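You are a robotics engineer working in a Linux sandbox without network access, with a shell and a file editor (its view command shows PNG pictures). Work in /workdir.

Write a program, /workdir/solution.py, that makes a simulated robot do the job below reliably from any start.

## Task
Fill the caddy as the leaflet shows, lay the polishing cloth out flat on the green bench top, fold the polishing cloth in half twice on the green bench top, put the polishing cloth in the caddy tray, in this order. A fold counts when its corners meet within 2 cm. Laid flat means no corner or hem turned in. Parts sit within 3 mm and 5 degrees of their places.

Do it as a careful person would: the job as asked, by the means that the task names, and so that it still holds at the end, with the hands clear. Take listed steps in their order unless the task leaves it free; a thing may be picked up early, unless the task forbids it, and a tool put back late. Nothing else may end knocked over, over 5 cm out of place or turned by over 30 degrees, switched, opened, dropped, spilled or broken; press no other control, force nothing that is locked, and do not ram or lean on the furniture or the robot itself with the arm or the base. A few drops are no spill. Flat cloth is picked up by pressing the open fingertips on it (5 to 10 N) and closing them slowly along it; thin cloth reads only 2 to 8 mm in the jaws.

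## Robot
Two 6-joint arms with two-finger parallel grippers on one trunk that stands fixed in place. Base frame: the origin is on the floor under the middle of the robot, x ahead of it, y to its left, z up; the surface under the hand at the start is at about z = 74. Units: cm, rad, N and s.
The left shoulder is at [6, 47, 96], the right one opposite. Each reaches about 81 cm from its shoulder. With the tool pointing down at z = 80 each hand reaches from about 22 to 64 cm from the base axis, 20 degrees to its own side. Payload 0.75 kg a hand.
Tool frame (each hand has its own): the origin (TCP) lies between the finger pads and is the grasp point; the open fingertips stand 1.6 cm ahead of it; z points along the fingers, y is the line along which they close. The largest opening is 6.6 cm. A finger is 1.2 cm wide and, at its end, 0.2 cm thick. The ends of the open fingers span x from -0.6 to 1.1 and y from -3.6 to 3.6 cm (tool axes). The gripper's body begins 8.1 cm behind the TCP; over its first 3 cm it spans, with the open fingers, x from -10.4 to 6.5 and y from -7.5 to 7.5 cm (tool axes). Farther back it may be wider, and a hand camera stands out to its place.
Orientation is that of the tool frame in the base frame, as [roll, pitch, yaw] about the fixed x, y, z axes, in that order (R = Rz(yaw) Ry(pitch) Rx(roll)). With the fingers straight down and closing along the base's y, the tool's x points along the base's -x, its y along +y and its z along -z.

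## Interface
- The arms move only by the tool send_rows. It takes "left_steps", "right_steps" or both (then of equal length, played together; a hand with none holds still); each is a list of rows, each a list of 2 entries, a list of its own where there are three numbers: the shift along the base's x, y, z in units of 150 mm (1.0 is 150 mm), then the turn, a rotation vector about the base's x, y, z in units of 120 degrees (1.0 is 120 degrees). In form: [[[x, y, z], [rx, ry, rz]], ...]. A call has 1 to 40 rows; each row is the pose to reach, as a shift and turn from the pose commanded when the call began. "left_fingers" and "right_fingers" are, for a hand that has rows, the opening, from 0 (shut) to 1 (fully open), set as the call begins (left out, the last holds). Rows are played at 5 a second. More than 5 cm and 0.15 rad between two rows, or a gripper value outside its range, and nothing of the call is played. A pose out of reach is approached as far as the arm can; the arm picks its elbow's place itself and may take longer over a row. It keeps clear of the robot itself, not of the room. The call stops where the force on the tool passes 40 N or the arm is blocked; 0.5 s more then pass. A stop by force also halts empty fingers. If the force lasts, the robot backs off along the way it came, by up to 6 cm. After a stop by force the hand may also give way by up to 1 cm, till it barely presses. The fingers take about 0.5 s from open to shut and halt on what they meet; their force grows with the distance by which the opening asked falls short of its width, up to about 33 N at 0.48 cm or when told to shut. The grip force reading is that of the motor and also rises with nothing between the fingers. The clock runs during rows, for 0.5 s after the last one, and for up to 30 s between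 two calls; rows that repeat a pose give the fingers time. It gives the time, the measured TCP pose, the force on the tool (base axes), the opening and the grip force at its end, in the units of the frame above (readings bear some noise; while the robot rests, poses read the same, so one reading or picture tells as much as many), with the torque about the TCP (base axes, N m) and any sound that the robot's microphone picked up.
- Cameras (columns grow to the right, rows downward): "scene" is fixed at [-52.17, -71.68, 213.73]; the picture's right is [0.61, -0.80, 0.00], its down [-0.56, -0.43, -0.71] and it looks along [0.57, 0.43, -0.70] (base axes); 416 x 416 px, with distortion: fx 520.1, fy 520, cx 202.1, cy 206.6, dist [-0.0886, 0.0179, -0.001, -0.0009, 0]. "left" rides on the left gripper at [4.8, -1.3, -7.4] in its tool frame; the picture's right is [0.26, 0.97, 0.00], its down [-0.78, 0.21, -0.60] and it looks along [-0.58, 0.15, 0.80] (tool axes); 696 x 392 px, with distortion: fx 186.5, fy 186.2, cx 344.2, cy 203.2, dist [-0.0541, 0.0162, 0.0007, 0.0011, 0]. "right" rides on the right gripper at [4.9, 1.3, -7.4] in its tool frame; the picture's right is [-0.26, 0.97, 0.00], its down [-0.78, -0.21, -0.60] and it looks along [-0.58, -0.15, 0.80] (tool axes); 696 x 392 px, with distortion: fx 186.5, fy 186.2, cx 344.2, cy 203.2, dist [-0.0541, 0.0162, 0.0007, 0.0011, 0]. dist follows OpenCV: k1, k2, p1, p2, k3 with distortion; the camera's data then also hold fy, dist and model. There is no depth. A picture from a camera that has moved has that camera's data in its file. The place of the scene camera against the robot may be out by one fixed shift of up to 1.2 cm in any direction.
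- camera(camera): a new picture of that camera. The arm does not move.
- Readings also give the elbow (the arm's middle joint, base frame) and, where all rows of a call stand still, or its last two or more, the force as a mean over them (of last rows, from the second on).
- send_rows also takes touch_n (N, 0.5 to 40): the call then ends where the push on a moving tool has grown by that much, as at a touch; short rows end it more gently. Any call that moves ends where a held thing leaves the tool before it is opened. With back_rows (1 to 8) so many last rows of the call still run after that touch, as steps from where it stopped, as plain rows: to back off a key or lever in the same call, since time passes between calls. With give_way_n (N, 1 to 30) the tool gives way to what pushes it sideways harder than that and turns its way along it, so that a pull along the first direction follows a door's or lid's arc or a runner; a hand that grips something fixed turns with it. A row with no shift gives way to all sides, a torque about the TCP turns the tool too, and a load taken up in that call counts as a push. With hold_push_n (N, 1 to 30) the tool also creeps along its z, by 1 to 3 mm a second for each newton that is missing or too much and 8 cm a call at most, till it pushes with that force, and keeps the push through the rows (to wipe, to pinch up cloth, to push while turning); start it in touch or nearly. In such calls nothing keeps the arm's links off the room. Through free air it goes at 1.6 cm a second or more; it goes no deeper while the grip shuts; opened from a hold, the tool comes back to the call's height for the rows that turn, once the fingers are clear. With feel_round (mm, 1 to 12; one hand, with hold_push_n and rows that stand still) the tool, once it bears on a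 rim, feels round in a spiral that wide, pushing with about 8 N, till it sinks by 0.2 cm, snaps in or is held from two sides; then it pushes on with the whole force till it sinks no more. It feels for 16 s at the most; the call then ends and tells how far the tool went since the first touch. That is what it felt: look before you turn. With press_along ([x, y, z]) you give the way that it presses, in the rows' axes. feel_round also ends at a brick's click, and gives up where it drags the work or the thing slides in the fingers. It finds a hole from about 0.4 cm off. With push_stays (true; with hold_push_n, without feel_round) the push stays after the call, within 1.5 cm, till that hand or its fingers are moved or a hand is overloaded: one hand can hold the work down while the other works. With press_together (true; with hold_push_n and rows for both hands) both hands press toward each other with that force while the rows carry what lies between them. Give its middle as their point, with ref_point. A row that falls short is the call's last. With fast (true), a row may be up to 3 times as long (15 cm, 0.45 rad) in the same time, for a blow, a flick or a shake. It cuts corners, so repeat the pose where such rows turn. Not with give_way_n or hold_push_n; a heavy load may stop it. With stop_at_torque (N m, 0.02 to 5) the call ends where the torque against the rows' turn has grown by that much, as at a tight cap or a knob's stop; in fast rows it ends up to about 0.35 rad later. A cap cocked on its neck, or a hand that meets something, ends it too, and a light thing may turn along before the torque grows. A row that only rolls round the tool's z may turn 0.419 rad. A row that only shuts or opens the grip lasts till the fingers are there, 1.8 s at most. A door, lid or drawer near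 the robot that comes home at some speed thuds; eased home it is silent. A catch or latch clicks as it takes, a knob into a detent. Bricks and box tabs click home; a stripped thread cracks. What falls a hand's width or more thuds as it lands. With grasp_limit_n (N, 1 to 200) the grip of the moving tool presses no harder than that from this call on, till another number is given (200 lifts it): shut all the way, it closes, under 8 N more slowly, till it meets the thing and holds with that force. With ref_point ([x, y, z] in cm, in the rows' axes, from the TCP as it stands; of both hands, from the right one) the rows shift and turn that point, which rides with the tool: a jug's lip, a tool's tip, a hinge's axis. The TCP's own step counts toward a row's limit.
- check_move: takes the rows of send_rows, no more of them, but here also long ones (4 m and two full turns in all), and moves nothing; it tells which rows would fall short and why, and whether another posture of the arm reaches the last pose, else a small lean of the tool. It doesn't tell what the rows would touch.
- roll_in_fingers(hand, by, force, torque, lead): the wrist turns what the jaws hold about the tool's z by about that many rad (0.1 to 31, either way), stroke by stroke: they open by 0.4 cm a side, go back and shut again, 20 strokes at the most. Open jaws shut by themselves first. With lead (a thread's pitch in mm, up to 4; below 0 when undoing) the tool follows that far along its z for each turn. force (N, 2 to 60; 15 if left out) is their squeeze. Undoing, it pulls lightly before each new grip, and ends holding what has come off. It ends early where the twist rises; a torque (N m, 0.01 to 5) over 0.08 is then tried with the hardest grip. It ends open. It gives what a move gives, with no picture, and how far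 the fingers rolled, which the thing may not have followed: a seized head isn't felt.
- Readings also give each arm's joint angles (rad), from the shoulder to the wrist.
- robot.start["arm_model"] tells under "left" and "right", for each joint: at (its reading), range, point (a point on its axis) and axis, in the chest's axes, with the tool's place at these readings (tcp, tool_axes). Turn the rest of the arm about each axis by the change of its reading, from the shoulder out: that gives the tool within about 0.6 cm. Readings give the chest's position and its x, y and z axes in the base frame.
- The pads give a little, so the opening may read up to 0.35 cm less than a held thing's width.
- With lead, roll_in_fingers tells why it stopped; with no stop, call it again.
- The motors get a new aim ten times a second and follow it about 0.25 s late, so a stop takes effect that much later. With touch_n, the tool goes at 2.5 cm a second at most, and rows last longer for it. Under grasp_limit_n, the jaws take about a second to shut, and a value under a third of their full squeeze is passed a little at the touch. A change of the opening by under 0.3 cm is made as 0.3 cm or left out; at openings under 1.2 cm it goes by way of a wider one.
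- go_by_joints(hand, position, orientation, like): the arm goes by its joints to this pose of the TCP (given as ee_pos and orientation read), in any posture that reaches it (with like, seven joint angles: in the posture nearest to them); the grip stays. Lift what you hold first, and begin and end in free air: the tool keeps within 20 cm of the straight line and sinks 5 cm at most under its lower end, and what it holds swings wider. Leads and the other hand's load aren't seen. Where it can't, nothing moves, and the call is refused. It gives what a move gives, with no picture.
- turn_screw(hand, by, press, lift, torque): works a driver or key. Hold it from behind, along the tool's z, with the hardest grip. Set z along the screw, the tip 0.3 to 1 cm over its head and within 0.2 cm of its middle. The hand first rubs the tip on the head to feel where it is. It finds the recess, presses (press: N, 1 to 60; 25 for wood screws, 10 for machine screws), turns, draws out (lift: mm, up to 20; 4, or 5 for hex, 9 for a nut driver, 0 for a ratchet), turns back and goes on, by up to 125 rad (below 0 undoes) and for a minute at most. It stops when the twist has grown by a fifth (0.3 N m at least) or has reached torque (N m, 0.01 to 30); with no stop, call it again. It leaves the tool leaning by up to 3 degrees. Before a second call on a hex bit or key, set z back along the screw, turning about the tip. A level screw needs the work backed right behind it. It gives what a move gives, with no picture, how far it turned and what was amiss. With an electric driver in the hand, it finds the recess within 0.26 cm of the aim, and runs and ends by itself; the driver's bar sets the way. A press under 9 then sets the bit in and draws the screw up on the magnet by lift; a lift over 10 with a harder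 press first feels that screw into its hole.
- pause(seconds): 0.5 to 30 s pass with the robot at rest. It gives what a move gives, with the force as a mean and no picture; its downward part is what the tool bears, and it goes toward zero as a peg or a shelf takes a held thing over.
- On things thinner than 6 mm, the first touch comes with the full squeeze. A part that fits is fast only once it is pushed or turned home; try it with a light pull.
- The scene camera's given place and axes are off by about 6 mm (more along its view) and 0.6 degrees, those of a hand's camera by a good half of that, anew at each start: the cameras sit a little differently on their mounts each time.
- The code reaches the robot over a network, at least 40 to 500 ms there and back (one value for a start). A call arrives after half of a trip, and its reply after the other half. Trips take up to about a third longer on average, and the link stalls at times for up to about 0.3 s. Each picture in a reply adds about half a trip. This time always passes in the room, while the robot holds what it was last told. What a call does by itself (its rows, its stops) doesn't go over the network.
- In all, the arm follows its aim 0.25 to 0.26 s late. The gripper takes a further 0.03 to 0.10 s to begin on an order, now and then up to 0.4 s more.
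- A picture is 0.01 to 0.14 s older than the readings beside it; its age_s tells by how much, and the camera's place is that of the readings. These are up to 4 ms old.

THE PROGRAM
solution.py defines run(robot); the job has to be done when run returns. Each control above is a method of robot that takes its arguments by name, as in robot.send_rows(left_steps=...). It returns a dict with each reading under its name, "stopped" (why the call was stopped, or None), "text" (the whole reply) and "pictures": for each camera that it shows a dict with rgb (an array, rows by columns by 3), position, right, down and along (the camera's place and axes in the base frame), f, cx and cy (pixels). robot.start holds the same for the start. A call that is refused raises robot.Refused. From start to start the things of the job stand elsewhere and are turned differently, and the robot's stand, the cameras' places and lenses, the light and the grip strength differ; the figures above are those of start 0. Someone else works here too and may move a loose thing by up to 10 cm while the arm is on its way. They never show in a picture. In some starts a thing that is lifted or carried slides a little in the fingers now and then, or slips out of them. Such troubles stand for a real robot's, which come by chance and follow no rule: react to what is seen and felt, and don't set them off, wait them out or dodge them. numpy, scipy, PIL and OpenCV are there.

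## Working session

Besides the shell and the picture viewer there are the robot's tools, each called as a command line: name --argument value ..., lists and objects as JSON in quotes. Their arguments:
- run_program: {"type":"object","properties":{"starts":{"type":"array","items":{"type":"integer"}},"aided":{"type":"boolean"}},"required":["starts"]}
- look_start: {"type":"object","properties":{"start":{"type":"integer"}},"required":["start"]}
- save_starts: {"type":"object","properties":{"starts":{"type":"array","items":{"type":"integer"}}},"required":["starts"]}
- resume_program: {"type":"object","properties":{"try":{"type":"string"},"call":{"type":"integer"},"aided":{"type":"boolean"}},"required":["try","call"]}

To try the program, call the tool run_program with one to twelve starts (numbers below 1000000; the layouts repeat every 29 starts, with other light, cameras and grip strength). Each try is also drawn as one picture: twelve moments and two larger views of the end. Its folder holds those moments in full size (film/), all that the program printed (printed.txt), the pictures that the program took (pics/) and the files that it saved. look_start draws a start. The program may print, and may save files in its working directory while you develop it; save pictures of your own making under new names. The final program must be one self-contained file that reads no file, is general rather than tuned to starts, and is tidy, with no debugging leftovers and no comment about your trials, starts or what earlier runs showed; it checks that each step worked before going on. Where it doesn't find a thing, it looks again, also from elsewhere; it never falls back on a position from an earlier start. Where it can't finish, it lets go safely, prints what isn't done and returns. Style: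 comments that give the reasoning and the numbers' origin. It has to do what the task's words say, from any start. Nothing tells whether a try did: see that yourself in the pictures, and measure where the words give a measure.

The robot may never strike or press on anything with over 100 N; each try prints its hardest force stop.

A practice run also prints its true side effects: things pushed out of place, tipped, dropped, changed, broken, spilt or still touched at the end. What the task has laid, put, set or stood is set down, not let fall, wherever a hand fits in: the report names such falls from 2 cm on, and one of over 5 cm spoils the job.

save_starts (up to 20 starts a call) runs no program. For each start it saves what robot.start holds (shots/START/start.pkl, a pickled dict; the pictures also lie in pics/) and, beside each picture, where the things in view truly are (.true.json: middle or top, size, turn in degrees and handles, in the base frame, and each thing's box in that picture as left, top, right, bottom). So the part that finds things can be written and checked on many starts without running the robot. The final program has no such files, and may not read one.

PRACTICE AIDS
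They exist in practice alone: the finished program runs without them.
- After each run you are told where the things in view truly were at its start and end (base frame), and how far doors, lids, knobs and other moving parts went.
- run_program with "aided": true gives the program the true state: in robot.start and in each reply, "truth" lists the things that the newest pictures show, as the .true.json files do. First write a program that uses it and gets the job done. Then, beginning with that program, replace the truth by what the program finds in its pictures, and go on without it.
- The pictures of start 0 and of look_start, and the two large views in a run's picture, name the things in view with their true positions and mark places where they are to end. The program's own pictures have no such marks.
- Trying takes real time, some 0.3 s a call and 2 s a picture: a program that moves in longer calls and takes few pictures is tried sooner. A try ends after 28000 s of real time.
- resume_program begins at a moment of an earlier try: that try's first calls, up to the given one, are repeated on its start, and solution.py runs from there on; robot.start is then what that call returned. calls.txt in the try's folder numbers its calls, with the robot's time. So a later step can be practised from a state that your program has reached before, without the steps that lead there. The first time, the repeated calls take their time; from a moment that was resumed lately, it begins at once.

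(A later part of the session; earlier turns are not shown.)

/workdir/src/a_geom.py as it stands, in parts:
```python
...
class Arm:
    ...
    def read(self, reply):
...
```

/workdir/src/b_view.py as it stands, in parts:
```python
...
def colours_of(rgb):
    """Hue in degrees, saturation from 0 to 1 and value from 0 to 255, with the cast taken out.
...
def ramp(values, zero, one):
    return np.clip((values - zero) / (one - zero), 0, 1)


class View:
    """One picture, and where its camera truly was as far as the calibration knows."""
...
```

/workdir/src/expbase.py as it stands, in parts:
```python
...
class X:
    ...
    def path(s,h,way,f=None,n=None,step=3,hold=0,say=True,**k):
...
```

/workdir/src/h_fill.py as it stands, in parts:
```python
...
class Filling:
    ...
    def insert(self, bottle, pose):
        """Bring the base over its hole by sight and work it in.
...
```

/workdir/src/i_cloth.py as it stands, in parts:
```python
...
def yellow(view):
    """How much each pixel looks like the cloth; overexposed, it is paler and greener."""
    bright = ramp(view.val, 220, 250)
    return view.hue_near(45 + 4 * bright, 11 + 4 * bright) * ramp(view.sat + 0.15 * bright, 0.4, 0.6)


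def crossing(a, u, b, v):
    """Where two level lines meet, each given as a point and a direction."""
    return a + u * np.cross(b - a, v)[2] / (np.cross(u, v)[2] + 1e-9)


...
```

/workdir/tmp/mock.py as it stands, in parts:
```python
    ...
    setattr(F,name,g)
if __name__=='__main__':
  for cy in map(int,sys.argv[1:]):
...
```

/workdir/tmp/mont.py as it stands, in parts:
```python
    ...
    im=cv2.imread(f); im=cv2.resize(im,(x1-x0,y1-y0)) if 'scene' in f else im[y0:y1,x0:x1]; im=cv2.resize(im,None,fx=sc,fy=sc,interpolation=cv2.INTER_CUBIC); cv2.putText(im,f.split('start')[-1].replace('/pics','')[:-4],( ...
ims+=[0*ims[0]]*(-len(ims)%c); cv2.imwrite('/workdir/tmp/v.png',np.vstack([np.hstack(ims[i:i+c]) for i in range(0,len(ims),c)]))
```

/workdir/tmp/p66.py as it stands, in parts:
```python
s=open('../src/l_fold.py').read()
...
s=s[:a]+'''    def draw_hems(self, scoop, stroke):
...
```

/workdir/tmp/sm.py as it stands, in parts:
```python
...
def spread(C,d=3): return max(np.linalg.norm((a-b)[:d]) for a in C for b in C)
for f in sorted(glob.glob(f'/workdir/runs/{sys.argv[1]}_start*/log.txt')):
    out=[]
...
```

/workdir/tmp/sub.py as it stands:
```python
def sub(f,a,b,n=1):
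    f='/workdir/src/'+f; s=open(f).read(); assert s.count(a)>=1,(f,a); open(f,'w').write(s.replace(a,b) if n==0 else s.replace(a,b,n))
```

```bash
cd /workdir; grep -hE "LOOK|TROUBLE|FLAT|ABORT" runs/046_start508/log.txt runs/046_start513/log.txt | cut -c1-200; for s in 507 509 514 506 511; do echo $s; grep -hE "LOOK|TROUBLE|FLAT|ABORT" runs/046_start$s/log.txt | cut -c1-190; done; sed -n 1,60p src/b_view.py
```

```text
LOOK heap 23 61.6 1 0.25 [22.09, 23.18, 10.11, 14.82] 7.02 T[[45.0,-26.1,0.1],[38.8,-32.0,0.9],[57.5,-36.5,0.1],[54.9,-22.2,0.1]] open 0.26 top 80.6
LOOK open_out 121 281.9 5 0.34 [22.96, 10.17, 40.31, 18.56] 4.44 T[[20.0,-2.6,-5.8],[30.7,5.3,0.2],[55.1,1.2,0.2],[33.6,7.9,0.1]] open 0.38 top 77.8
LOOK open_out 199 468.1 1 0.68 [20.16, 31.45, 26.79, 27.15] 1.88 T[[33.8,3.5,0.1],[33.1,-28.1,0.2],[56.8,-23.1,0.1],[53.4,2.8,0.1]] open 0.71 top 78.7
LOOK lay_flat 233 546.9 3 0.94 [31.41, 27.53, 30.98, 30.94] 1.9 T[[28.2,4.2,0.1],[28.3,-27.4,0.1],[59.5,-27.1,0.6],[59.7,3.6,0.1]] open 0.99 top 74.7
LOOK turn_round 262 618.7 3 0.77 [24.97, 30.48, 24.56, 30.77] 1.25 T[[50.0,0.4,0.3],[50.2,-28.0,0.3],[33.7,-32.0,0.1],[30.7,-1.3,0.1]] open 0.79 top 76.4
ABORT late
LOOK heap 21 55.5 1 0.23 [17.2, 5.37, 18.29, 24.25] 2.98 T[[45.0,-33.2,0.1],[44.0,-42.6,0.7],[57.1,-34.8,2.9],[52.5,-24.7,0.1]] open 0.24 top 79.7
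LOOK open_out 122 278.6 2 0.78 [20.77, 30.72, 30.02, 30.74] 2.28 T[[53.4,-2.4,1.2],[57.3,-29.5,0.1],[26.2,-30.3,0.1],[30.5,0.5,0.1]] open 0.81 top 76.7
LOOK lay_flat 154 352.9 2 1.0 [31.05, 31.64, 31.54, 30.78] 0.25 T[[59.7,-0.7,0.1],[59.8,-31.9,0.1],[28.4,-32.3,0.2],[28.3,-0.6,0.1]] open 1.0 top 74.7
FLAT 154 352.9
TROUBLE fold_once the cloth is not where it was
LOOK trouble 171 388.4 3 0.98 [30.97, 31.05, 31.15, 30.9] 0.44 T[[59.7,-0.7,0.1],[59.8,-31.9,0.1],[28.4,-32.3,0.2],[28.3,-0.6,0.1]] open 1.0 top 74.7
TROUBLE fold_once the cloth is not where it was
LOOK trouble 188 424.1 3 0.98 [30.88, 30.89, 31.23, 30.86] 0.42 T[[59.7,-0.7,0.1],[59.8,-31.9,0.1],[28.4,-32.3,0.2],[28.3,-0.6,0.1]] open 1.0 top 74.7
TROUBLE fold_once the cloth is not where it was
LOOK trouble 205 459.9 3 0.98 [30.93, 30.93, 31.3, 30.99] 0.4 T[[59.7,-0.7,0.1],[59.8,-31.9,0.1],[28.4,-32.3,0.2],[28.3,-0.6,0.1]] open 1.0 top 74.7
LOOK lay_flat 238 530.0 3 0.97 [30.04, 30.95, 30.7, 31.4] 0.41 T[[60.0,-0.7,0.3],[59.9,-32.1,0.1],[28.9,-31.8,0.1],[29.1,-0.2,0.1]] open 0.99 top 74.8
LOOK turn_round 262 589.0 1 0.78 [24.64, 31.06, 25.1, 30.7] 0.73 T[[31.2,-4.3,0.1],[33.7,-35.7,0.6],[51.7,-34.0,0.4],[49.4,-4.6,0.3]] open 0.78 top 75.9
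ABORT late
507
LOOK heap 21 58.6 1 0.21 [13.98, 11.29, 14.66, 23.63] 3.88 T[[36.2,-30.3,0.1],[36.4,-40.4,1.0],[49.1,-31.8,0.1],[47.2,-21.5,0.1]] open 0.22 top 81.1
LOOK open_out 88 225.6 3 0.74 [25.17, 24.69, 28.64, 28.55] 2.04 T[[30.8,-8.4,0.2],[57.7,-6.2,0.1],[57.4,-28.2,0.1],[26.3,-26.5,0.5]] open 0.73 top 77.8
LOOK turn_round 118 299.7 2 0.69 [24.56, 27.52, 25.13, 26.61] 0.79 T[[52.6,-9.8,1.4],[32.2,-1.5,0.1],[30.7,-26.7,0.1],[51.1,-27.8,0.3]] open 0.69 top 76.5
LOOK turn_round 142 360.2 1 0.7 [23.3, 28.15, 25.72, 28.53] 1.85 T[[31.4,-2.9,1.0],[53.3,-1.1,0.8],[50.8,-24.5,0.2],[33.2,-28.2,0.1]] open 0.7 top 77.3
LOOK turn_round 167 426.1 1 0.71 [23.56, 28.01, 26.18, 28.1] 0.73 T[[48.6,-3.5,0.4],[31.6,-3.6,0.5],[33.0,-28.8,0.1],[52.3,-25.7,0.3]] open 0.71 top 76.3
LOOK turn_round 193 493.1 1 0.71 [23.76, 27.92, 25.64, 28.63] 0.58 T[[31.6,-3.5,0.3],[49.5,2.2,0.1],[52.6,-26.6,0.3],[33.6,-28.5,0.1]] open 0.71 top 76.9
LOOK turn_round 221 557.9 2 0.7 [23.42, 27.83, 25.62, 27.94] 0.57 T[[49.2,-6.5,0.4],[31.7,-7.1,0.1],[34.2,-32.5,0.3],[52.5,-30.2,0.3]] open 0.69 top 76.0
LOOK turn_round 247 624.5 1 0.79 [24.84, 31.28, 24.82, 30.98] 0.44 T[[30.1,-1.0,0.4],[48.4,-0.0,0.3],[52.4,-29.7,0.3],[34.5,-31.9,0.1]] open 0.77 top 76.0
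ABORT late
509
LOOK heap 21 53.0 1 0.23 [18.98, 19.2, 11.65, 13.51] 4.84 T[[43.8,-15.1,0.1],[40.3,-23.7,0.4],[56.6,-24.5,0.1],[51.1,-8.5,0.1]] open 0.22 top 80.7
LOOK open_out 105 245.3 2 0.66 [22.63, 24.62, 29.78, 25.03] 0.87 T[[50.9,0.2,1.4],[60.0,-20.7,0.2],[31.4,-28.5,0.1],[28.8,-4.3,0.1]] open 0.66 top 78.2
LOOK turn_round 134 315.6 2 0.62 [24.97, 23.02, 27.28, 23.64] 1.23 T[[30.2,-4.1,0.2],[31.1,-20.1,0.2],[53.4,-27.2,0.5],[50.2,-4.0,0.3]] open 0.63 top 76.7
LOOK turn_round 158 379.9 1 0.59 [22.97, 22.8, 26.46, 23.85] 0.96 T[[50.3,-4.3,0.3],[52.4,-18.9,2.1],[31.2,-19.6,0.1],[29.7,-4.5,0.1]] open 0.59 top 77.3
LOOK turn_round 184 446.6 2 0.7 [22.47, 30.68, 23.69, 29.72] 3.82 T[[30.9,1.8,0.1],[31.3,-28.9,0.4],[53.0,-15.6,0.2],[50.3,0.8,0.4]] open 0.69 top 77.6
LOOK lay_flat 218 524.9 3 1.0 [31.08, 31.53, 31.52, 30.83] 0.41 T[[28.6,3.6,0.2],[28.8,-28.1,0.5],[60.4,-27.4,0.1],[59.4,4.0,0.3]] open 1.0 top 74.8
FLAT 218 524.9
LOOK fold_once 241 579.3 2 0.51 [31.86, 15.57, 31.83, 15.77] 0.63 T[[29.6,-18.0,0.2],[61.3,-17.8,0.5],[61.6,-16.6,0.1],[30.0,-18.1,0.1]] open 0.5 top 75.6
TROUBLE fold_again the lower layer stayed on the bench
LOOK trouble 289 664.9 3 0.5 [31.0, 15.58, 32.36, 15.22] 0.92 T[[27.3,-17.0,0.1],[58.5,-18.2,0.5],[60.1,-16.8,0.1],[28.6,-16.3,0.1]] open 0.5 top 76.3
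TROUBLE fold_again the lower layer stayed on the bench
LOOK trouble 340 755.9 3 0.49 [30.34, 14.23, 33.33, 16.07] 1.89 T[[25.2,-15.1,0.7],[55.3,-17.4,0.5],[57.8,-15.6,0.1],[26.5,-14.8,0.1]] open 0.5 top 76.3
ABORT late
514
LOOK heap 23 60.0 1 0.24 [15.34, 11.72, 22.95, 18.23] 4.21 T[[42.0,-25.9,0.1],[35.8,-33.4,1.1],[54.8,-38.8,0.1],[54.2,-26.4,0.1]] open 0.25 top 80.4
LOOK open_out 90 224.9 3 0.75 [25.92, 25.84, 30.72, 26.6] 2.32 T[[58.0,0.5,0.1],[30.8,-6.1,0.2],[26.8,-26.4,0.4],[57.6,-24.5,0.1]] open 0.75 top 77.7
LOOK turn_round 119 292.8 2 0.65 [24.78, 23.61, 25.97, 26.6] 0.67 T[[34.0,-8.2,0.1],[54.2,-10.1,1.0],[52.6,-29.2,0.2],[30.9,-26.0,0.1]] open 0.64 top 77.3
LOOK turn_round 148 361.3 3 0.71 [24.75, 28.35, 26.31, 26.46] 1.13 T[[55.3,-11.3,0.7],[31.9,-2.0,0.5],[30.6,-27.2,0.1],[51.8,-28.0,0.3]] open 0.7 top 77.4
LOOK turn_round 177 430.1 3 0.68 [25.0, 24.23, 26.18, 27.65] 0.74 T[[33.7,-7.9,0.1],[51.7,-3.1,1.8],[52.3,-26.6,0.3],[31.3,-26.7,0.1]] open 0.67 top 77.4
LOOK turn_round 204 501.6 3 0.75 [27.57, 28.11, 25.42, 27.53] 1.52 T[[50.5,-0.9,1.4],[31.2,-2.3,0.3],[30.8,-28.1,0.2],[51.1,-27.5,0.3]] open 0.74 top 76.8
LOOK turn_round 231 567.2 3 0.68 [23.5, 25.46, 26.6, 27.87] 0.77 T[[33.3,-9.1,0.1],[49.5,-6.4,0.4],[53.0,-30.0,0.3],[31.7,-29.7,0.1]] open 0.66 top 76.4
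ABORT late
506
LOOK heap 21 55.5 1 0.24 [19.5, 19.2, 10.72, 17.44] 4.87 T[[46.9,-27.8,0.1],[41.9,-35.1,1.0],[59.7,-35.8,0.1],[56.4,-23.2,0.1]] open 0.25 top 80.6
LOOK open_out 103 245.7 2 0.7 [22.39, 32.94, 26.21, 25.44] 2.11 T[[51.9,1.7,0.6],[58.1,-21.7,0.1],[34.3,-32.9,0.1],[30.1,-1.9,0.1]] open 0.71 top 78.6
LOOK lay_flat 135 320.5 3 0.99 [31.28, 31.71, 31.06, 30.43] 1.18 T[[59.4,4.0,0.2],[58.5,-25.7,0.1],[28.6,-27.9,0.1],[28.7,3.8,0.1]] open 0.99 top 75.0
LOOK turn_round 166 391.1 3 0.79 [25.45, 30.9, 24.63, 31.01] 0.98 T[[30.5,-0.9,0.1],[34.4,-31.2,1.3],[51.0,-29.7,0.3],[49.1,-0.4,0.3]] open 0.78 top 75.9
LOOK turn_round 193 456.2 2 0.76 [23.35, 31.13, 24.09, 31.72] 0.76 T[[49.4,-0.4,0.3],[49.9,-29.1,1.5],[32.7,-32.2,0.1],[30.2,-1.0,0.1]] open 0.76 top 77.2
LOOK lay_flat 224 529.3 3 1.0 [31.59, 31.4, 31.23, 31.32] 0.44 T[[59.9,3.8,0.1],[60.2,-27.3,0.1],[28.9,-27.4,0.1],[28.8,4.3,0.1]] open 1.0 top 74.8
FLAT 224 529.3
LOOK fold_once 249 585.0 3 0.51 [31.87, 16.05, 31.97, 15.04] 0.64 T[[30.1,-17.3,0.1],[61.5,-16.8,0.2],[61.8,-17.5,0.4],[30.1,-18.0,0.2]] open 0.5 top 75.6
LOOK fold_again 295 677.0 1 0.25 [15.54, 16.11, 15.08, 16.17] 0.72 T[[45.7,-14.3,1.3],[49.2,-14.3,0.3],[49.2,-14.7,0.4],[50.4,-13.8,0.4]] open 0.26 top 77.7
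TROUBLE put_in_tray the cloth doesn't lie folded in the tray
ABORT the cloth couldn't be taken out of the tray again
511
LOOK heap 21 55.1 1 0.21 [16.14, 3.49, 19.04, 22.97] 3.39 T[[38.7,-28.9,0.1],[34.8,-36.8,0.4],[49.9,-33.9,0.1],[48.8,-23.0,0.1]] open 0.21 top 82.5
LOOK open_out 84 207.4 2 0.78 [22.15, 31.56, 27.43, 30.61] 1.65 T[[55.2,-24.6,0.1],[52.5,1.6,0.1],[28.7,2.1,0.1],[29.1,-29.5,0.1]] open 0.79 top 77.5
LOOK lay_flat 118 281.0 3 0.97 [31.41, 31.31, 29.46, 30.94] 1.76 T[[60.3,-27.4,0.1],[60.1,3.5,0.4],[28.6,3.5,0.1],[28.9,-27.4,0.1]] open 0.98 top 75.7
LOOK turn_round 145 345.4 2 0.74 [23.49, 30.75, 23.18, 31.66] 0.62 T[[30.7,-29.4,0.9],[29.9,1.6,0.3],[51.4,1.6,0.6],[50.3,-29.7,0.2]] open 0.74 top 77.3
LOOK lay_flat 179 413.8 3 0.92 [26.7, 31.44, 30.63, 31.61] 1.21 T[[28.9,-27.1,0.6],[35.2,3.6,0.1],[60.1,3.6,0.2],[60.2,-28.2,0.1]] open 0.93 top 75.7
LOOK turn_round 204 476.8 2 0.73 [21.18, 30.91, 24.46, 31.79] 0.92 T[[50.9,-29.3,0.3],[51.3,1.0,0.4],[33.9,4.9,0.1],[30.9,-26.7,0.2]] open 0.73 top 77.3
LOOK lay_flat 236 547.7 3 0.99 [31.68, 31.39, 30.7, 31.05] 0.43 T[[60.4,-27.6,0.1],[59.7,3.3,0.3],[28.4,3.8,0.1],[29.4,-27.8,0.1]] open 1.0 top 74.8
FLAT 236 547.7
LOOK fold_once 260 603.8 2 0.51 [31.51, 15.62, 32.02, 15.69] 0.54 T[[61.8,-17.0,0.6],[30.3,-17.5,0.1],[29.6,-17.6,0.1],[61.2,-17.5,0.7]] open 0.53 top 75.3
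TROUBLE fold_again the lower layer stayed on the bench
LOOK trouble 307 697.6 2 0.5 [31.23, 15.12, 32.08, 15.76] 0.76 T[[61.0,-16.7,0.5],[29.3,-18.5,0.1],[28.4,-18.4,1.6],[59.5,-17.7,0.3]] open 0.5 top 75.8
TROUBLE fold_again the lower layer stayed on the bench
LOOK trouble 357 800.8 3 0.48 [30.31, 14.8, 31.94, 15.69] 1.63 T[[59.3,-17.0,0.5],[27.8,-17.7,0.5],[27.3,-17.8,0.1],[57.0,-18.5,0.2]] open 0.49 top 75.9
ABORT late


# ---------------------------------------------------------------- pictures

BENCH_GREEN = (0.89, 1.0, 0.85)       # the bench's red, green and blue in an average picture


def finger_hull(grow=0.0):
    """Corners of one finger in tool axes, with y measured outward from its inner face.

    A wedge with a round hump on the camera's side, triangulated from the hand cameras.
    """
    hump = [(2.0 + 0.9 * np.cos(a), y, -5.1 + 0.9 * np.sin(a))
            for a in np.radians([-40, 0, 30, 60, 90]) for y in (0.0, 2.5)]
    rest = [(x, y, TIP) for x in (-0.6, 0.9) for y in (0.0, 0.25)] + [
        (x, y, z) for x, z in ((-2.0, -5.6), (2.2, -6.6), (0.0, -7.5)) for y in (0.0, 2.6)]
    corners = np.array(hump + rest)
    return corners + grow * np.sign(corners - [0.2, 0.1, -3.0])


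def colours_of(rgb):
    """Hue in degrees, saturation from 0 to 1 and value from 0 to 255, with the cast taken out.

    The bench is in every picture, so its green serves as the reference for the white balance.
    """
    smooth = cv2.GaussianBlur(rgb, (0, 0), 0.7)
    hue, sat, val = cv2.split(cv2.cvtColor(smooth, cv2.COLOR_RGB2HSV))
    bench = (hue > 62) & (hue < 170) & (sat > 0.08) & (sat < 0.3) & (val > 90) & (val < 240)
    if bench.sum() > 3000:
        smooth *= np.median(smooth[bench][:, 1:2] / smooth[bench], axis=0) * np.float32(BENCH_GREEN)
    return cv2.split(cv2.cvtColor(smooth, cv2.COLOR_RGB2HSV))


def ramp(values, zero, one):
    return np.clip((values - zero) / (one - zero), 0, 1)


class View:
    """One picture, and where its camera truly was as far as the calibration knows."""

    def __init__(self, picture, arm=None):
        self.rgb = np.asarray(picture["rgb"], np.float32)
        self.size = np.array(self.rgb.shape[1::-1])
        self.focal = np.array([picture["f"], picture.get("fy", picture["f"])], float)
        self.centre = np.array([picture["cx"], picture["cy"]], float)
        self.dist = np.array(picture.get("dist", np.zeros(5)), float)
        self.arm = arm
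        self.pose = given_pose(picture)
        self.hue, self.sat, self.val = colours_of(self.rgb)
        self.cache = {}
        self.free = np.ones(self.rgb.shape[:2], np.float32)      # 0 where the fingers hide things
        if arm:
            self.q, self.width = arm.q.copy(), arm.width
            self.refresh()

    def refresh(self):
        """Take up the arm's present calibration."""
        self.pose = self.arm.camera(self.q)
        p, rot = self.arm.forward(self.q + self.arm.offsets)
        self.free[:], self.cache = 1, {}
```

```bash
cd /workdir; grep -hE "sighted" runs/046_start513/log.txt | cut -c1-200; ls runs/046_start513/pics | grep png | tr '\n' ' ' | tail -c 500; echo; ls runs/046_start508/pics | grep png | tr '\n' ' ' | tail -c 300; ls runs/046_start508/top* | tr '\n' ' '; grep -n "def hue_near" -A8 src/b_view.py; grep -n "def bench" -A8 src/b_view.py; cat src/dbg.py | head -76
```

```text
  sighted right 156 [-0.2, 0.0] [0.6, 0.2] 0.0 [0.9599999785423279, 0.949999988079071] [44.25, -30.64, 74.2] 0.0
  sighted left 158 [2.8, 0.2] [-2.8, 0.0] -0.18 [0.7400000095367432, 0.7099999785423279] [43.97, -2.23, 74.2] 20.05
  sighted right 173 [-0.4, -0.2] [0.6, 0.0] -0.0 [0.9200000166893005, 0.949999988079071] [44.19, -30.52, 74.2] 0.0
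  sighted left 175 [2.6, 0.4] [-3.0, 0.2] -0.4 [0.699999988079071, 0.6800000071525574] [44.11, -2.34, 74.2] 20.05
  sighted right 190 [-0.4, -0.2] [0.6, 0.0] -0.2 [0.9200000166893005, 0.9700000286102295] [44.23, -30.53, 74.2] 0.0
  sighted left 192 [2.6, 0.4] [-2.8, 0.0] -0.59 [0.7099999785423279, 0.6200000047683716] [43.98, -2.46, 74.2] 20.05
ng 114_left.png 128_right.png 130_right.png 140_scene.png 148_right.png 150_right.png 152_left.png 165_right.png 173_scene.png 184_right.png 186_right.png 188_right.png 191_left.png 200_right.png 203_right.png 205_right.png 207_right.png 209_left.png 219_right.png 221_right.png 223_right.png 226_right.png 228_left.png 238_right.png 240_right.png 242_right.png 244_left.png 254_right.png 263_scene.png 272_right.png 274_right.png 277_right.png 279_left.png 287_right.png 295_scene.png 302_right.png 
eft.png 182_right.png 184_right.png 187_right.png 200_right.png 202_right.png 218_right.png 220_right.png 229_scene.png 236_right.png 239_left.png 248_right.png 258_scene.png 268_right.png 271_right.png 273_right.png 275_left.png 285_right.png 292_scene.png 299_right.png 301_right.png 303_right.png runs/046_start508/top_0023.png runs/046_start508/top_0080.png runs/046_start508/top_0095.png runs/046_start508/top_0121.png runs/046_start508/top_0165.png runs/046_start508/top_0181.png runs/046_start508/top_0199.png runs/046_start508/top_0233.png runs/046_start508/top_0262.png 96:    def hue_near(self, hue, within):
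97-        """1 for pixels within so many degrees of a hue, falling to 0 at half as many again."""
98-        return ramp(np.abs(wrap(self.hue - hue, 360)), 1.5 * within, within)
99-
100-    def bench(self):
101-        return self.hue_near(108, 36) * ramp(self.sat, 0.05, 0.09) * ramp(self.sat, 0.38, 0.3)
102-
103-
104-def sample(image, pixels):
100:    def bench(self):
101-        return self.hue_near(108, 36) * ramp(self.sat, 0.05, 0.09) * ramp(self.sat, 0.38, 0.3)
102-
103-
104-def sample(image, pixels):
105-    """The image at these pixels, interpolated; 0 outside it."""
106-    flat_list = np.asarray(pixels, np.float32).reshape(-1, 2)
107-    padded = np.vstack([flat_list, np.zeros((-len(flat_list) % 256 or 256, 2), np.float32)])
108-    values = cv2.remap(image, padded.reshape(-1, 256, 2), None, cv2.INTER_LINEAR)
import pickle, time
RANGE=[[-3.05433,3.05433],[-1.81514,1.22173],[0,0],[0.03491,3.10669],[-3.05433,3.05433],[-1.8326,2.19911],[-3.05433,3.05433]]
MODEL={'left':{'point':[0,[6,47,0]],'range':RANGE},'right':{'point':[0,[6,-47,0]],'range':RANGE}}
class Spy:
    """development only: logs every call"""
    def __init__(s,robot): s._r=robot; s.start=dict(robot.start); s.start.setdefault('arm_model',MODEL); s.start.setdefault('chest position',[0,0,96]); s.Refused=robot.Refused; s.log=[]; s.last=robot.start; s.t=0; s.n=0
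    def __getattr__(s,name):
        f=getattr(s._r,name)
        def call(**k):
            r=f(**k); s.last=r; s.t=r.get('time_s',s.t)
            d={a:b for a,b in r.items() if a!='pictures'}; d.update(call=name,args=k,n=len(s.log)+1)
            if name=='camera': d['pic']={a:b for a,b in r['pictures'][k['camera']].items() if a!='rgb'}
            s.log.append(d); s.n=len(s.log); return r
        return call
    def truth(s,name):
        for d in s.log[::-1]+[s.start]:
            for t in d.get('truth') or []:
                if name in t['name']: return t
    def save(s): pickle.dump(s.log,open('log.pkl','wb'))
LOG=open('log.txt','w')
def _f(x): return np.round(x,2).tolist() if isinstance(x,(np.ndarray,float,np.floating)) else [_f(y) for y in x] if isinstance(x,(list,tuple)) else x
def say(*a):
    print(*[_f(x) for x in a],file=LOG,flush=True)
def run(robot):
    spy=Spy(robot)
    try: main(spy)
    except Exception:
        import traceback; say(traceback.format_exc()); print('EXC',traceback.format_exc()[-200:])
    finally: spy.save()
KEY=dict(oil='oil',wax='wax',lube='lubricant',gloss='gloss',string='cleaner')
def true_of(f,b):
    """estimated middle less the true one, both in the caddy's frame"""
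    r=f.rig.robot; t=r.truth(KEY[b.name]); c=r.truth('care caddy')
    if not t or not c: return ''
    o,R=caddy_pose(f.scene.caddy); true=(np.array(t['centre'])-[*c['centre'][:2],74])@rot_z(np.radians(c['yaw']+90))
    return f"err {np.round((b.at(b.height/2)-o)@R-true,2).tolist()} tilt {t['tilt']}/{np.degrees(np.arccos(b.axis[2])):.1f}"

class Abort(Exception): pass
NTROUBLE=[0,3]
def abort_check():
    NTROUBLE[0]+=1
    if NTROUBLE[0]>=NTROUBLE[1]: raise Abort('too many troubles')
def true_corners(f):
    r=f.rig.robot; t=r.truth('polishing'); c=r.truth('care caddy')
    if not t or not c: return None,None
    if 'frame' not in r.__dict__: r.frame=(f.scene.caddy.copy(),np.array([*c['centre'][:2],74]),rot_z(np.radians(c['yaw']+90)))
    return in_caddy(r.frame[0],(np.array(t['own_corners'])-r.frame[1])@r.frame[2]),t
def true_cloth(f):
    C,t=true_corners(f)
    return '' if C is None else f"T{(C-[0,0,74]).round(1).tolist()} open {t['lies_open']} top {t['top_z']}".replace(', ',',')
def true_tip(f,p):
    C,t=true_corners(f)
    if C is None: return ''
    i=norm((C-p)[:,:2]).argmin(); return f"c{i} {(p-C[i])[:2].round(1).tolist()}"
def dump(f,O,tag):
    """top view of a survey"""
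    half,sc=25,6; m=np.array([45,f.edge-17]); n=2*half*sc; a=half-np.arange(n)/sc
    cells=grid(m[0]+a,m[1]+a,74.1); im=np.zeros((n,n,3),np.float32)
    for v in O.views[::-1]:
        u=v.project(cells); k=sample(v.free,u)>.99; im[k]=sample(v.rgb,u)[k]
    px=lambda p:(int((m[1]+half-p[1])*sc),int((m[0]+half-p[0])*sc))
    for p,h in zip(O.points[::3],O.hidden[::3]): cv2.circle(im,px(p),0,(255,0,0) if h else (0,0,255))
    for d,t,i,_ in O.corners()[:5]: cv2.putText(im,f'{d:.1f}',px(t-1.5*i),0,.4,(0,0,0))
    C=true_corners(f)[0]
    for k,c in enumerate([] if C is None else C): cv2.circle(im,px(c),3+k,(255,0,255) if c[2]<74.4 else (255,255,255))
    cv2.putText(im,f'{START} {f.rig.robot.n} {tag}',(2,12),0,.45,(255,255,255))
    cv2.imwrite(f'top_{f.rig.robot.n:04d}.png',np.clip(im,0,255).astype(np.uint8)[...,::-1])
import os
START=int(os.getcwd().split('start')[-1].split('_')[0]) if 'start' in os.getcwd() else 0
def true_near(f,arm):
    C,t=true_corners(f)
    if C is None: return ''
    p,R=arm.pose; i=norm(C-p).argmin(); return f"c{i} in tool {((C[i]-p)@R).round(1).tolist()}"
def tipz(p):
    a=p.arm; P,R=a.pose; s=-np.sign(R[:,1]@p.across); t=min((P+R@[x,s*a.width/2,TIP] for x in(-.6,1.1)),key=lambda t:t[2])
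    return [float((t-p.tip)@p.inward),float(t[2]-74),a.width,float(a.force[2])]
```

```bash
cd /workdir; cat > tmp/yl.py <<'E'
import sys,cv2,numpy as np,glob
sys.path.insert(0,'/workdir')
src=''.join(open(f).read() for f in sorted(glob.glob('/workdir/src/[abi]_*.py')))
src=src[:src.index('def crossing')]
exec(src)
class Vw:
    def __init__(s,f):
        s.rgb=cv2.imread(f)[...,::-1].astype(np.float32); s.hue,s.sat,s.val=colours_of(s.rgb)
    hue_near=View.hue_near
if __name__=='__main__':
    ims=[]
    for f in sys.argv[1:]:
        v=Vw('/workdir/runs/'+f); m=yellow(v); im=v.rgb[...,::-1].astype(np.uint8).copy()
        cs=cv2.findContours(np.uint8(m>.5),cv2.RETR_LIST,cv2.CHAIN_APPROX_NONE)[0]; cv2.drawContours(im,cs,-1,(255,0,0),1); ims.append(im)
    ims+=[0*ims[0]]*(len(ims)%2)
    cv2.imwrite('/workdir/tmp/v.png',np.vstack([np.hstack(ims[i:i+2]) for i in range(0,len(ims),2)]))
E
python3 tmp/yl.py 046_start513/pics/188_right.png 046_start513/pics/191_left.png 046_start508/pics/268_right.png 046_start508/pics/271_right.png
```

```text
(no output)
```

View /workdir/tmp/v.png

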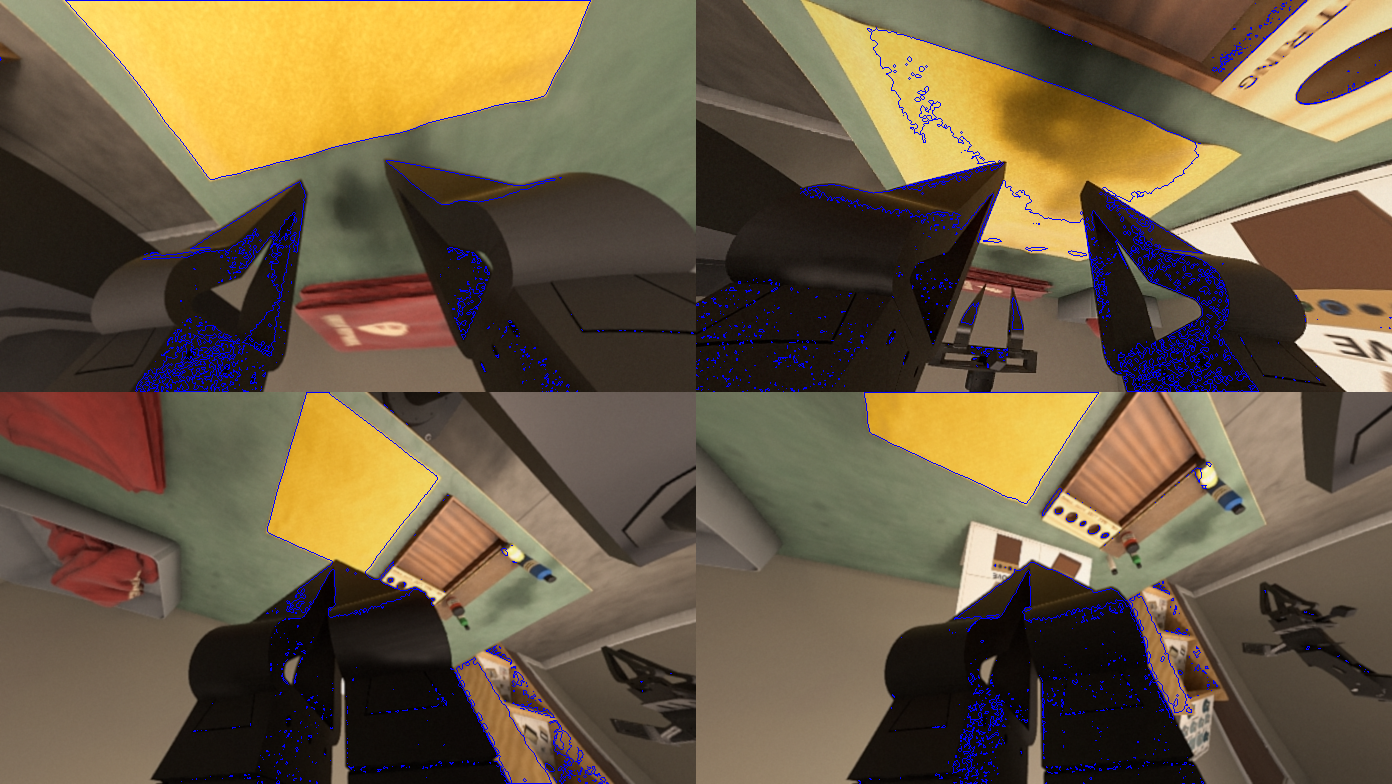

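```bash
cd /workdir; cat > tmp/yl2.py <<'E'
import sys; sys.argv=sys.argv[:1]
exec(open('/workdir/tmp/yl.py').read().split("if __name__")[0])
def at(f,pts):
    v=Vw('/workdir/runs/'+f)
    for n,(x,y) in pts.items(): print(f[9:12],n,[round(float(np.median(c[y-2:y+3,x-2:x+3])),2) for c in (v.hue,v.sat,v.val)])
at('046_start513/pics/191_left.png',dict(tipL=(130,20),low=(240,170),far=(340,240),tipR=(525,158),mid=(250,90),block=(640,110),block2=(600,70),bench=(170,150),bench2=(400,40),edge=(95,50),card=(660,240)))
at('046_start508/pics/268_right.png',dict(c=(340,90),block=(415,195),wood=(480,260),oil=(514,160)))
E
python3 tmp/yl2.py; python3 tmp/yl.py 046_start508/pics/273_right.png 046_start513/pics/186_right.png
```

```text
513 tipL [57.78, 0.42, 204.62]
513 low [54.27, 0.46, 216.65]
513 far [48.34, 0.41, 219.28]
513 tipR [54.42, 0.45, 218.54]
513 mid [51.59, 0.57, 210.33]
513 block [64.41, 0.19, 220.01]
513 block2 [57.43, 0.22, 214.02]
513 bench [108.71, 0.15, 141.78]
513 bench2 [24.08, 0.5, 79.49]
513 edge [108.97, 0.15, 138.61]
513 card [23.1, 0.47, 100.85]
508 c [46.22, 0.72, 218.87]
508 block [41.12, 0.52, 92.02]
508 wood [42.28, 0.32, 168.51]
508 oil [75.92, 0.21, 237.63]
```

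View /workdir/tmp/v.png

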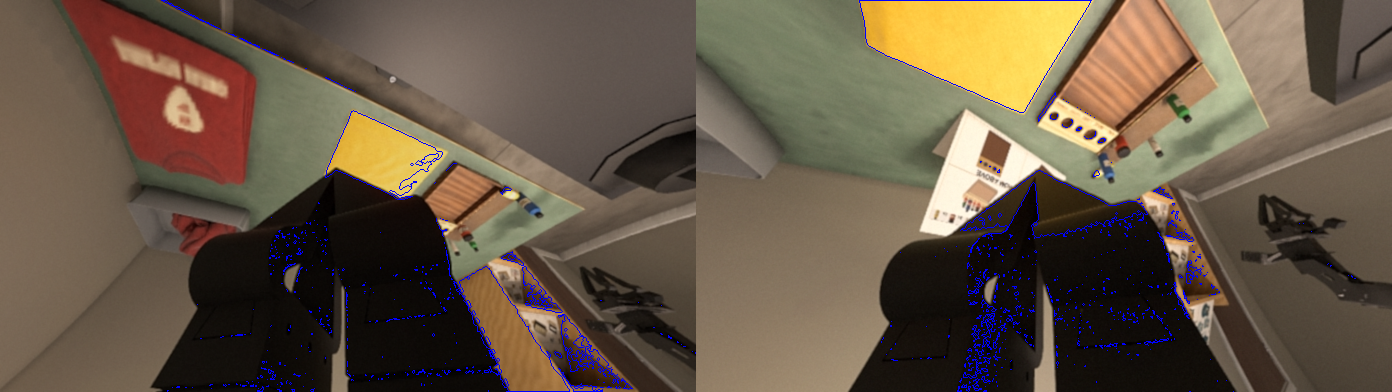

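```bash
cd /workdir; cp src/l_fold.py old/l_fold_v13.py; cd tmp; cat > p1.py <<'E'
from sub import sub
sub('i_cloth','''    """How much each pixel looks like the cloth; overexposed, it is paler and greener."""
    bright = ramp(view.val, 220, 250)
    return view.hue_near(45 + 4 * bright, 11 + 4 * bright) * ramp(view.sat + 0.15 * bright, 0.4, 0.6)''',
'''    """How much each pixel looks like the cloth; overexposed or seen at a slant, it is paler and greener."""
    bright = ramp(view.val, 170, 205)
    return view.hue_near(45 + 5 * bright, 11 + 2 * bright) * ramp(view.sat + 0.15 * bright, 0.4, 0.6)''')
E
cat sub.py; python3 p1.py; cd ..; cat > tmp/yl3.py <<'E'
import sys; sys.argv=sys.argv[:1]
exec(open('/workdir/tmp/yl.py').read().split("if __name__")[0])
import random; random.seed(1)
def old(view):
    bright = ramp(view.val, 220, 250)
    return view.hue_near(45 + 4 * bright, 11 + 4 * bright) * ramp(view.sat + 0.15 * bright, 0.4, 0.6)
fs=[f for r in('046','052','045') for f in glob.glob(f'/workdir/runs/{r}_*/pics/*.png') if 'scene' not in f]; random.shuffle(fs); R=[]
for f in fs[:330]:
    v=Vw(f); o,n=old(v)>.5,yellow(v)>.5
    d=cv2.erode(np.uint8(n&~o),np.ones((2,2))).sum(); e=cv2.erode(np.uint8(o&~n),np.ones((2,2))).sum(); R.append((int(d+e),int(d),int(e),f))
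R.sort(reverse=True); ims=[]
for _,d,e,f in R[:9]:
    v=Vw(f); o,n=old(v)>.5,yellow(v)>.5; im=v.rgb[...,::-1].astype(np.uint8).copy(); im[n&~o]=(255,0,0); im[o&~n]=(255,0,255); ims.append(cv2.resize(im,None,fx=.66,fy=.66)); print(d,e,f[14:])
cv2.imwrite('/workdir/tmp/v.png',np.vstack([np.hstack(ims[i:i+3]) for i in(0,3,6)]))
E
python3 tmp/yl3.py
```

```text
def sub(f,a,b,n=1):
    f='/workdir/src/'+f; s=open(f).read(); assert s.count(a)>=1,(f,a); open(f,'w').write(s.replace(a,b) if n==0 else s.replace(a,b,n))
0 0 052_start482/pics/287_left.png
0 0 052_start482/pics/278_left.png
0 0 052_start482/pics/273_right.png
0 0 052_start482/pics/265_left.png
0 0 052_start482/pics/261_right.png
0 0 052_start482/pics/257_right.png
0 0 052_start482/pics/255_left.png
0 0 052_start482/pics/237_right.png
0 0 052_start482/pics/235_right.pngTraceback (most recent call last):
  File "/workdir/tmp/p1.py", line 2, in <module>
    sub('i_cloth','''    """How much each pixel looks like the cloth; overexposed, it is paler and greener."""
    ~~~^^^^^^^^^^^^^^^^^^^^^^^^^^^^^^^^^^^^^^^^^^^^^^^^^^^^^^^^^^^^^^^^^^^^^^^^^^^^^^^^^^^^^^^^^^^^^^^^^^^^^^^
        bright = ramp(view.val, 220, 250)
        ^^^^^^^^^^^^^^^^^^^^^^^^^^^^^^^^^
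    ...<2 lines>...
        bright = ramp(view.val, 170, 205)
        ^^^^^^^^^^^^^^^^^^^^^^^^^^^^^^^^^
        return view.hue_near(45 + 5 * bright, 11 + 2 * bright) * ramp(view.sat + 0.15 * bright, 0.4, 0.6)''')
        ^^^^^^^^^^^^^^^^^^^^^^^^^^^^^^^^^^^^^^^^^^^^^^^^^^^^^^^^^^^^^^^^^^^^^^^^^^^^^^^^^^^^^^^^^^^^^^^^^^^^^
  File "/workdir/tmp/sub.py", line 2, in sub
    f='/workdir/src/'+f; s=open(f).read(); assert s.count(a)>=1,(f,a); open(f,'w').write(s.replace(a,b) if n==0 else s.replace(a,b,n))
                           ~~~~^^^
FileNotFoundError: [Errno 2] No such file or directory: '/workdir/src/i_cloth'
```

View /workdir/tmp/v.png

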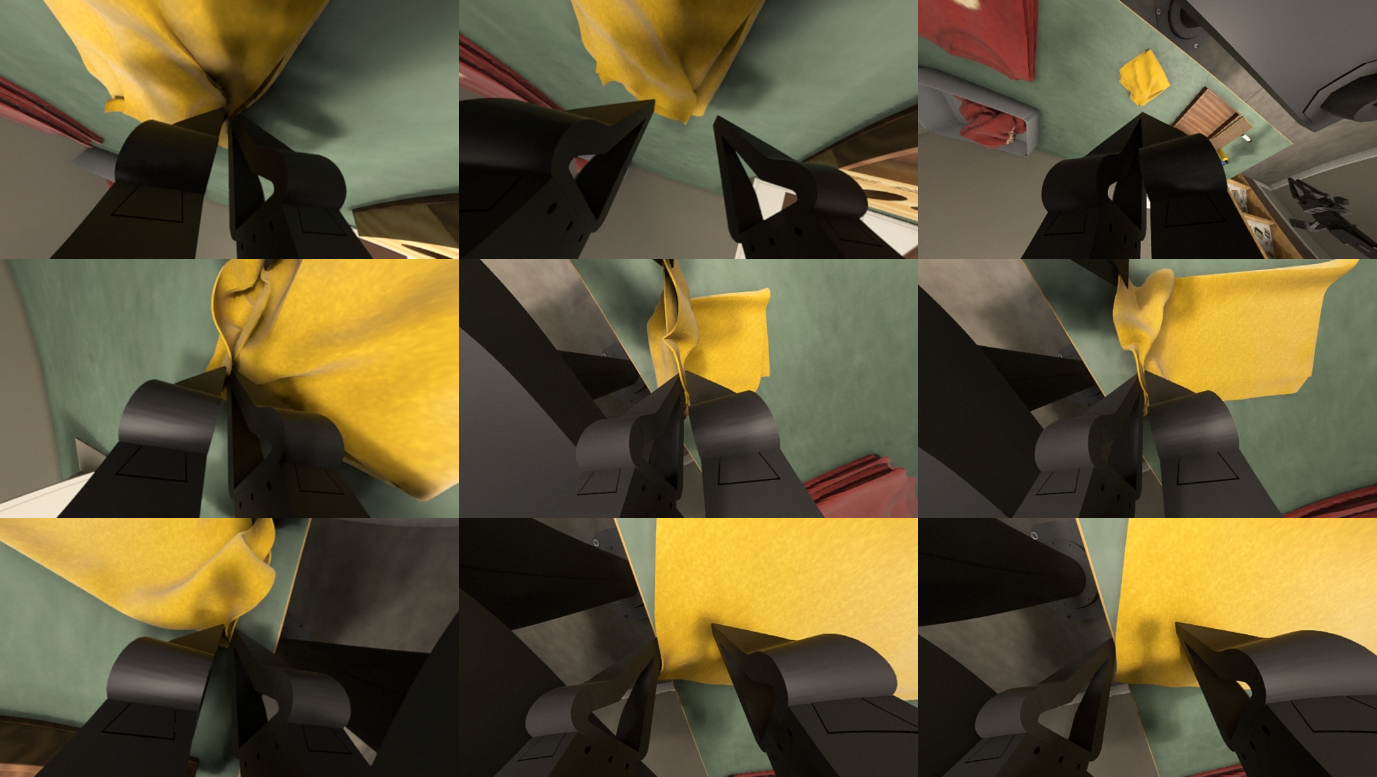

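```bash
cd /workdir/tmp; sed -i "s/'i_cloth'/'i_cloth.py'/" p1.py; python3 p1.py; cd ..; python3 tmp/yl3.py; python3 - <<'E'
import glob,re
for f in sorted(glob.glob('/workdir/runs/0[34]*/log.txt')):
    L=open(f).read().split('\n'); ev=[]
    for l in L:
        if l.startswith('LOOK'): p=l.split(); ev.append([p[1],float(p[5]),None])
        elif l.startswith('  near') and ev: ev[-1][2]=float(l.split()[-1])
    s=''
    for a,b in zip(ev,ev[1:]):
        if b[0] in('turn_round','lay_flat','open_out') and a[2]: s+=f' ({a[1]:.2f},{a[2]:.0f})'+b[0][0].upper() if a[0]!='heap' else ' O'
    if 'T' in s: print(f[14:26],s)
E
```

```text
16202 0 046_start513/pics/209_left.png
12798 0 046_start510/pics/172_left.png
8022 0 046_start515/pics/192_left.png
7076 0 046_start513/pics/279_left.png
4998 0 046_start506/pics/362_left.png
4523 0 046_start508/pics/015_left.png
3988 0 046_start509/pics/012_left.png
3750 0 046_start507/pics/012_left.png
3638 0 046_start513/pics/009_left.png
033_start494  O (0.60,24)T (0.80,42)O (0.68,28)T
033_start497  O (0.93,31)L (0.97,30)T (0.76,31)L
033_start499  O (0.67,20)T (0.59,24)T (0.73,31)L
033_start501  (0.15,10)O (0.73,26)T (0.74,31)L (0.85,30)T (0.66,31)L
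033_start503  O (0.83,32)T (0.75,31)L (0.98,31)L
046_start506  O (0.70,31)L (0.99,32)T (0.79,31)T (0.76,31)L
046_start507  O (0.74,25)T (0.69,28)T (0.70,28)T (0.71,28)T (0.71,28)T (0.70,28)T
046_start508  O (0.34,7)O (0.68,31)L (0.94,31)T
046_start509  O (0.66,24)T (0.62,23)T (0.59,23)T (0.70,30)L
046_start511  O (0.78,32)L (0.97,31)T (0.74,31)L (0.92,31)T (0.73,31)L
046_start513  O (0.78,30)L (0.98,31)L (0.97,31)T
046_start514  O (0.75,25)T (0.65,24)T (0.71,28)T (0.68,25)T (0.75,28)T
046_start515  O (0.93,31)T (0.81,31)L
```

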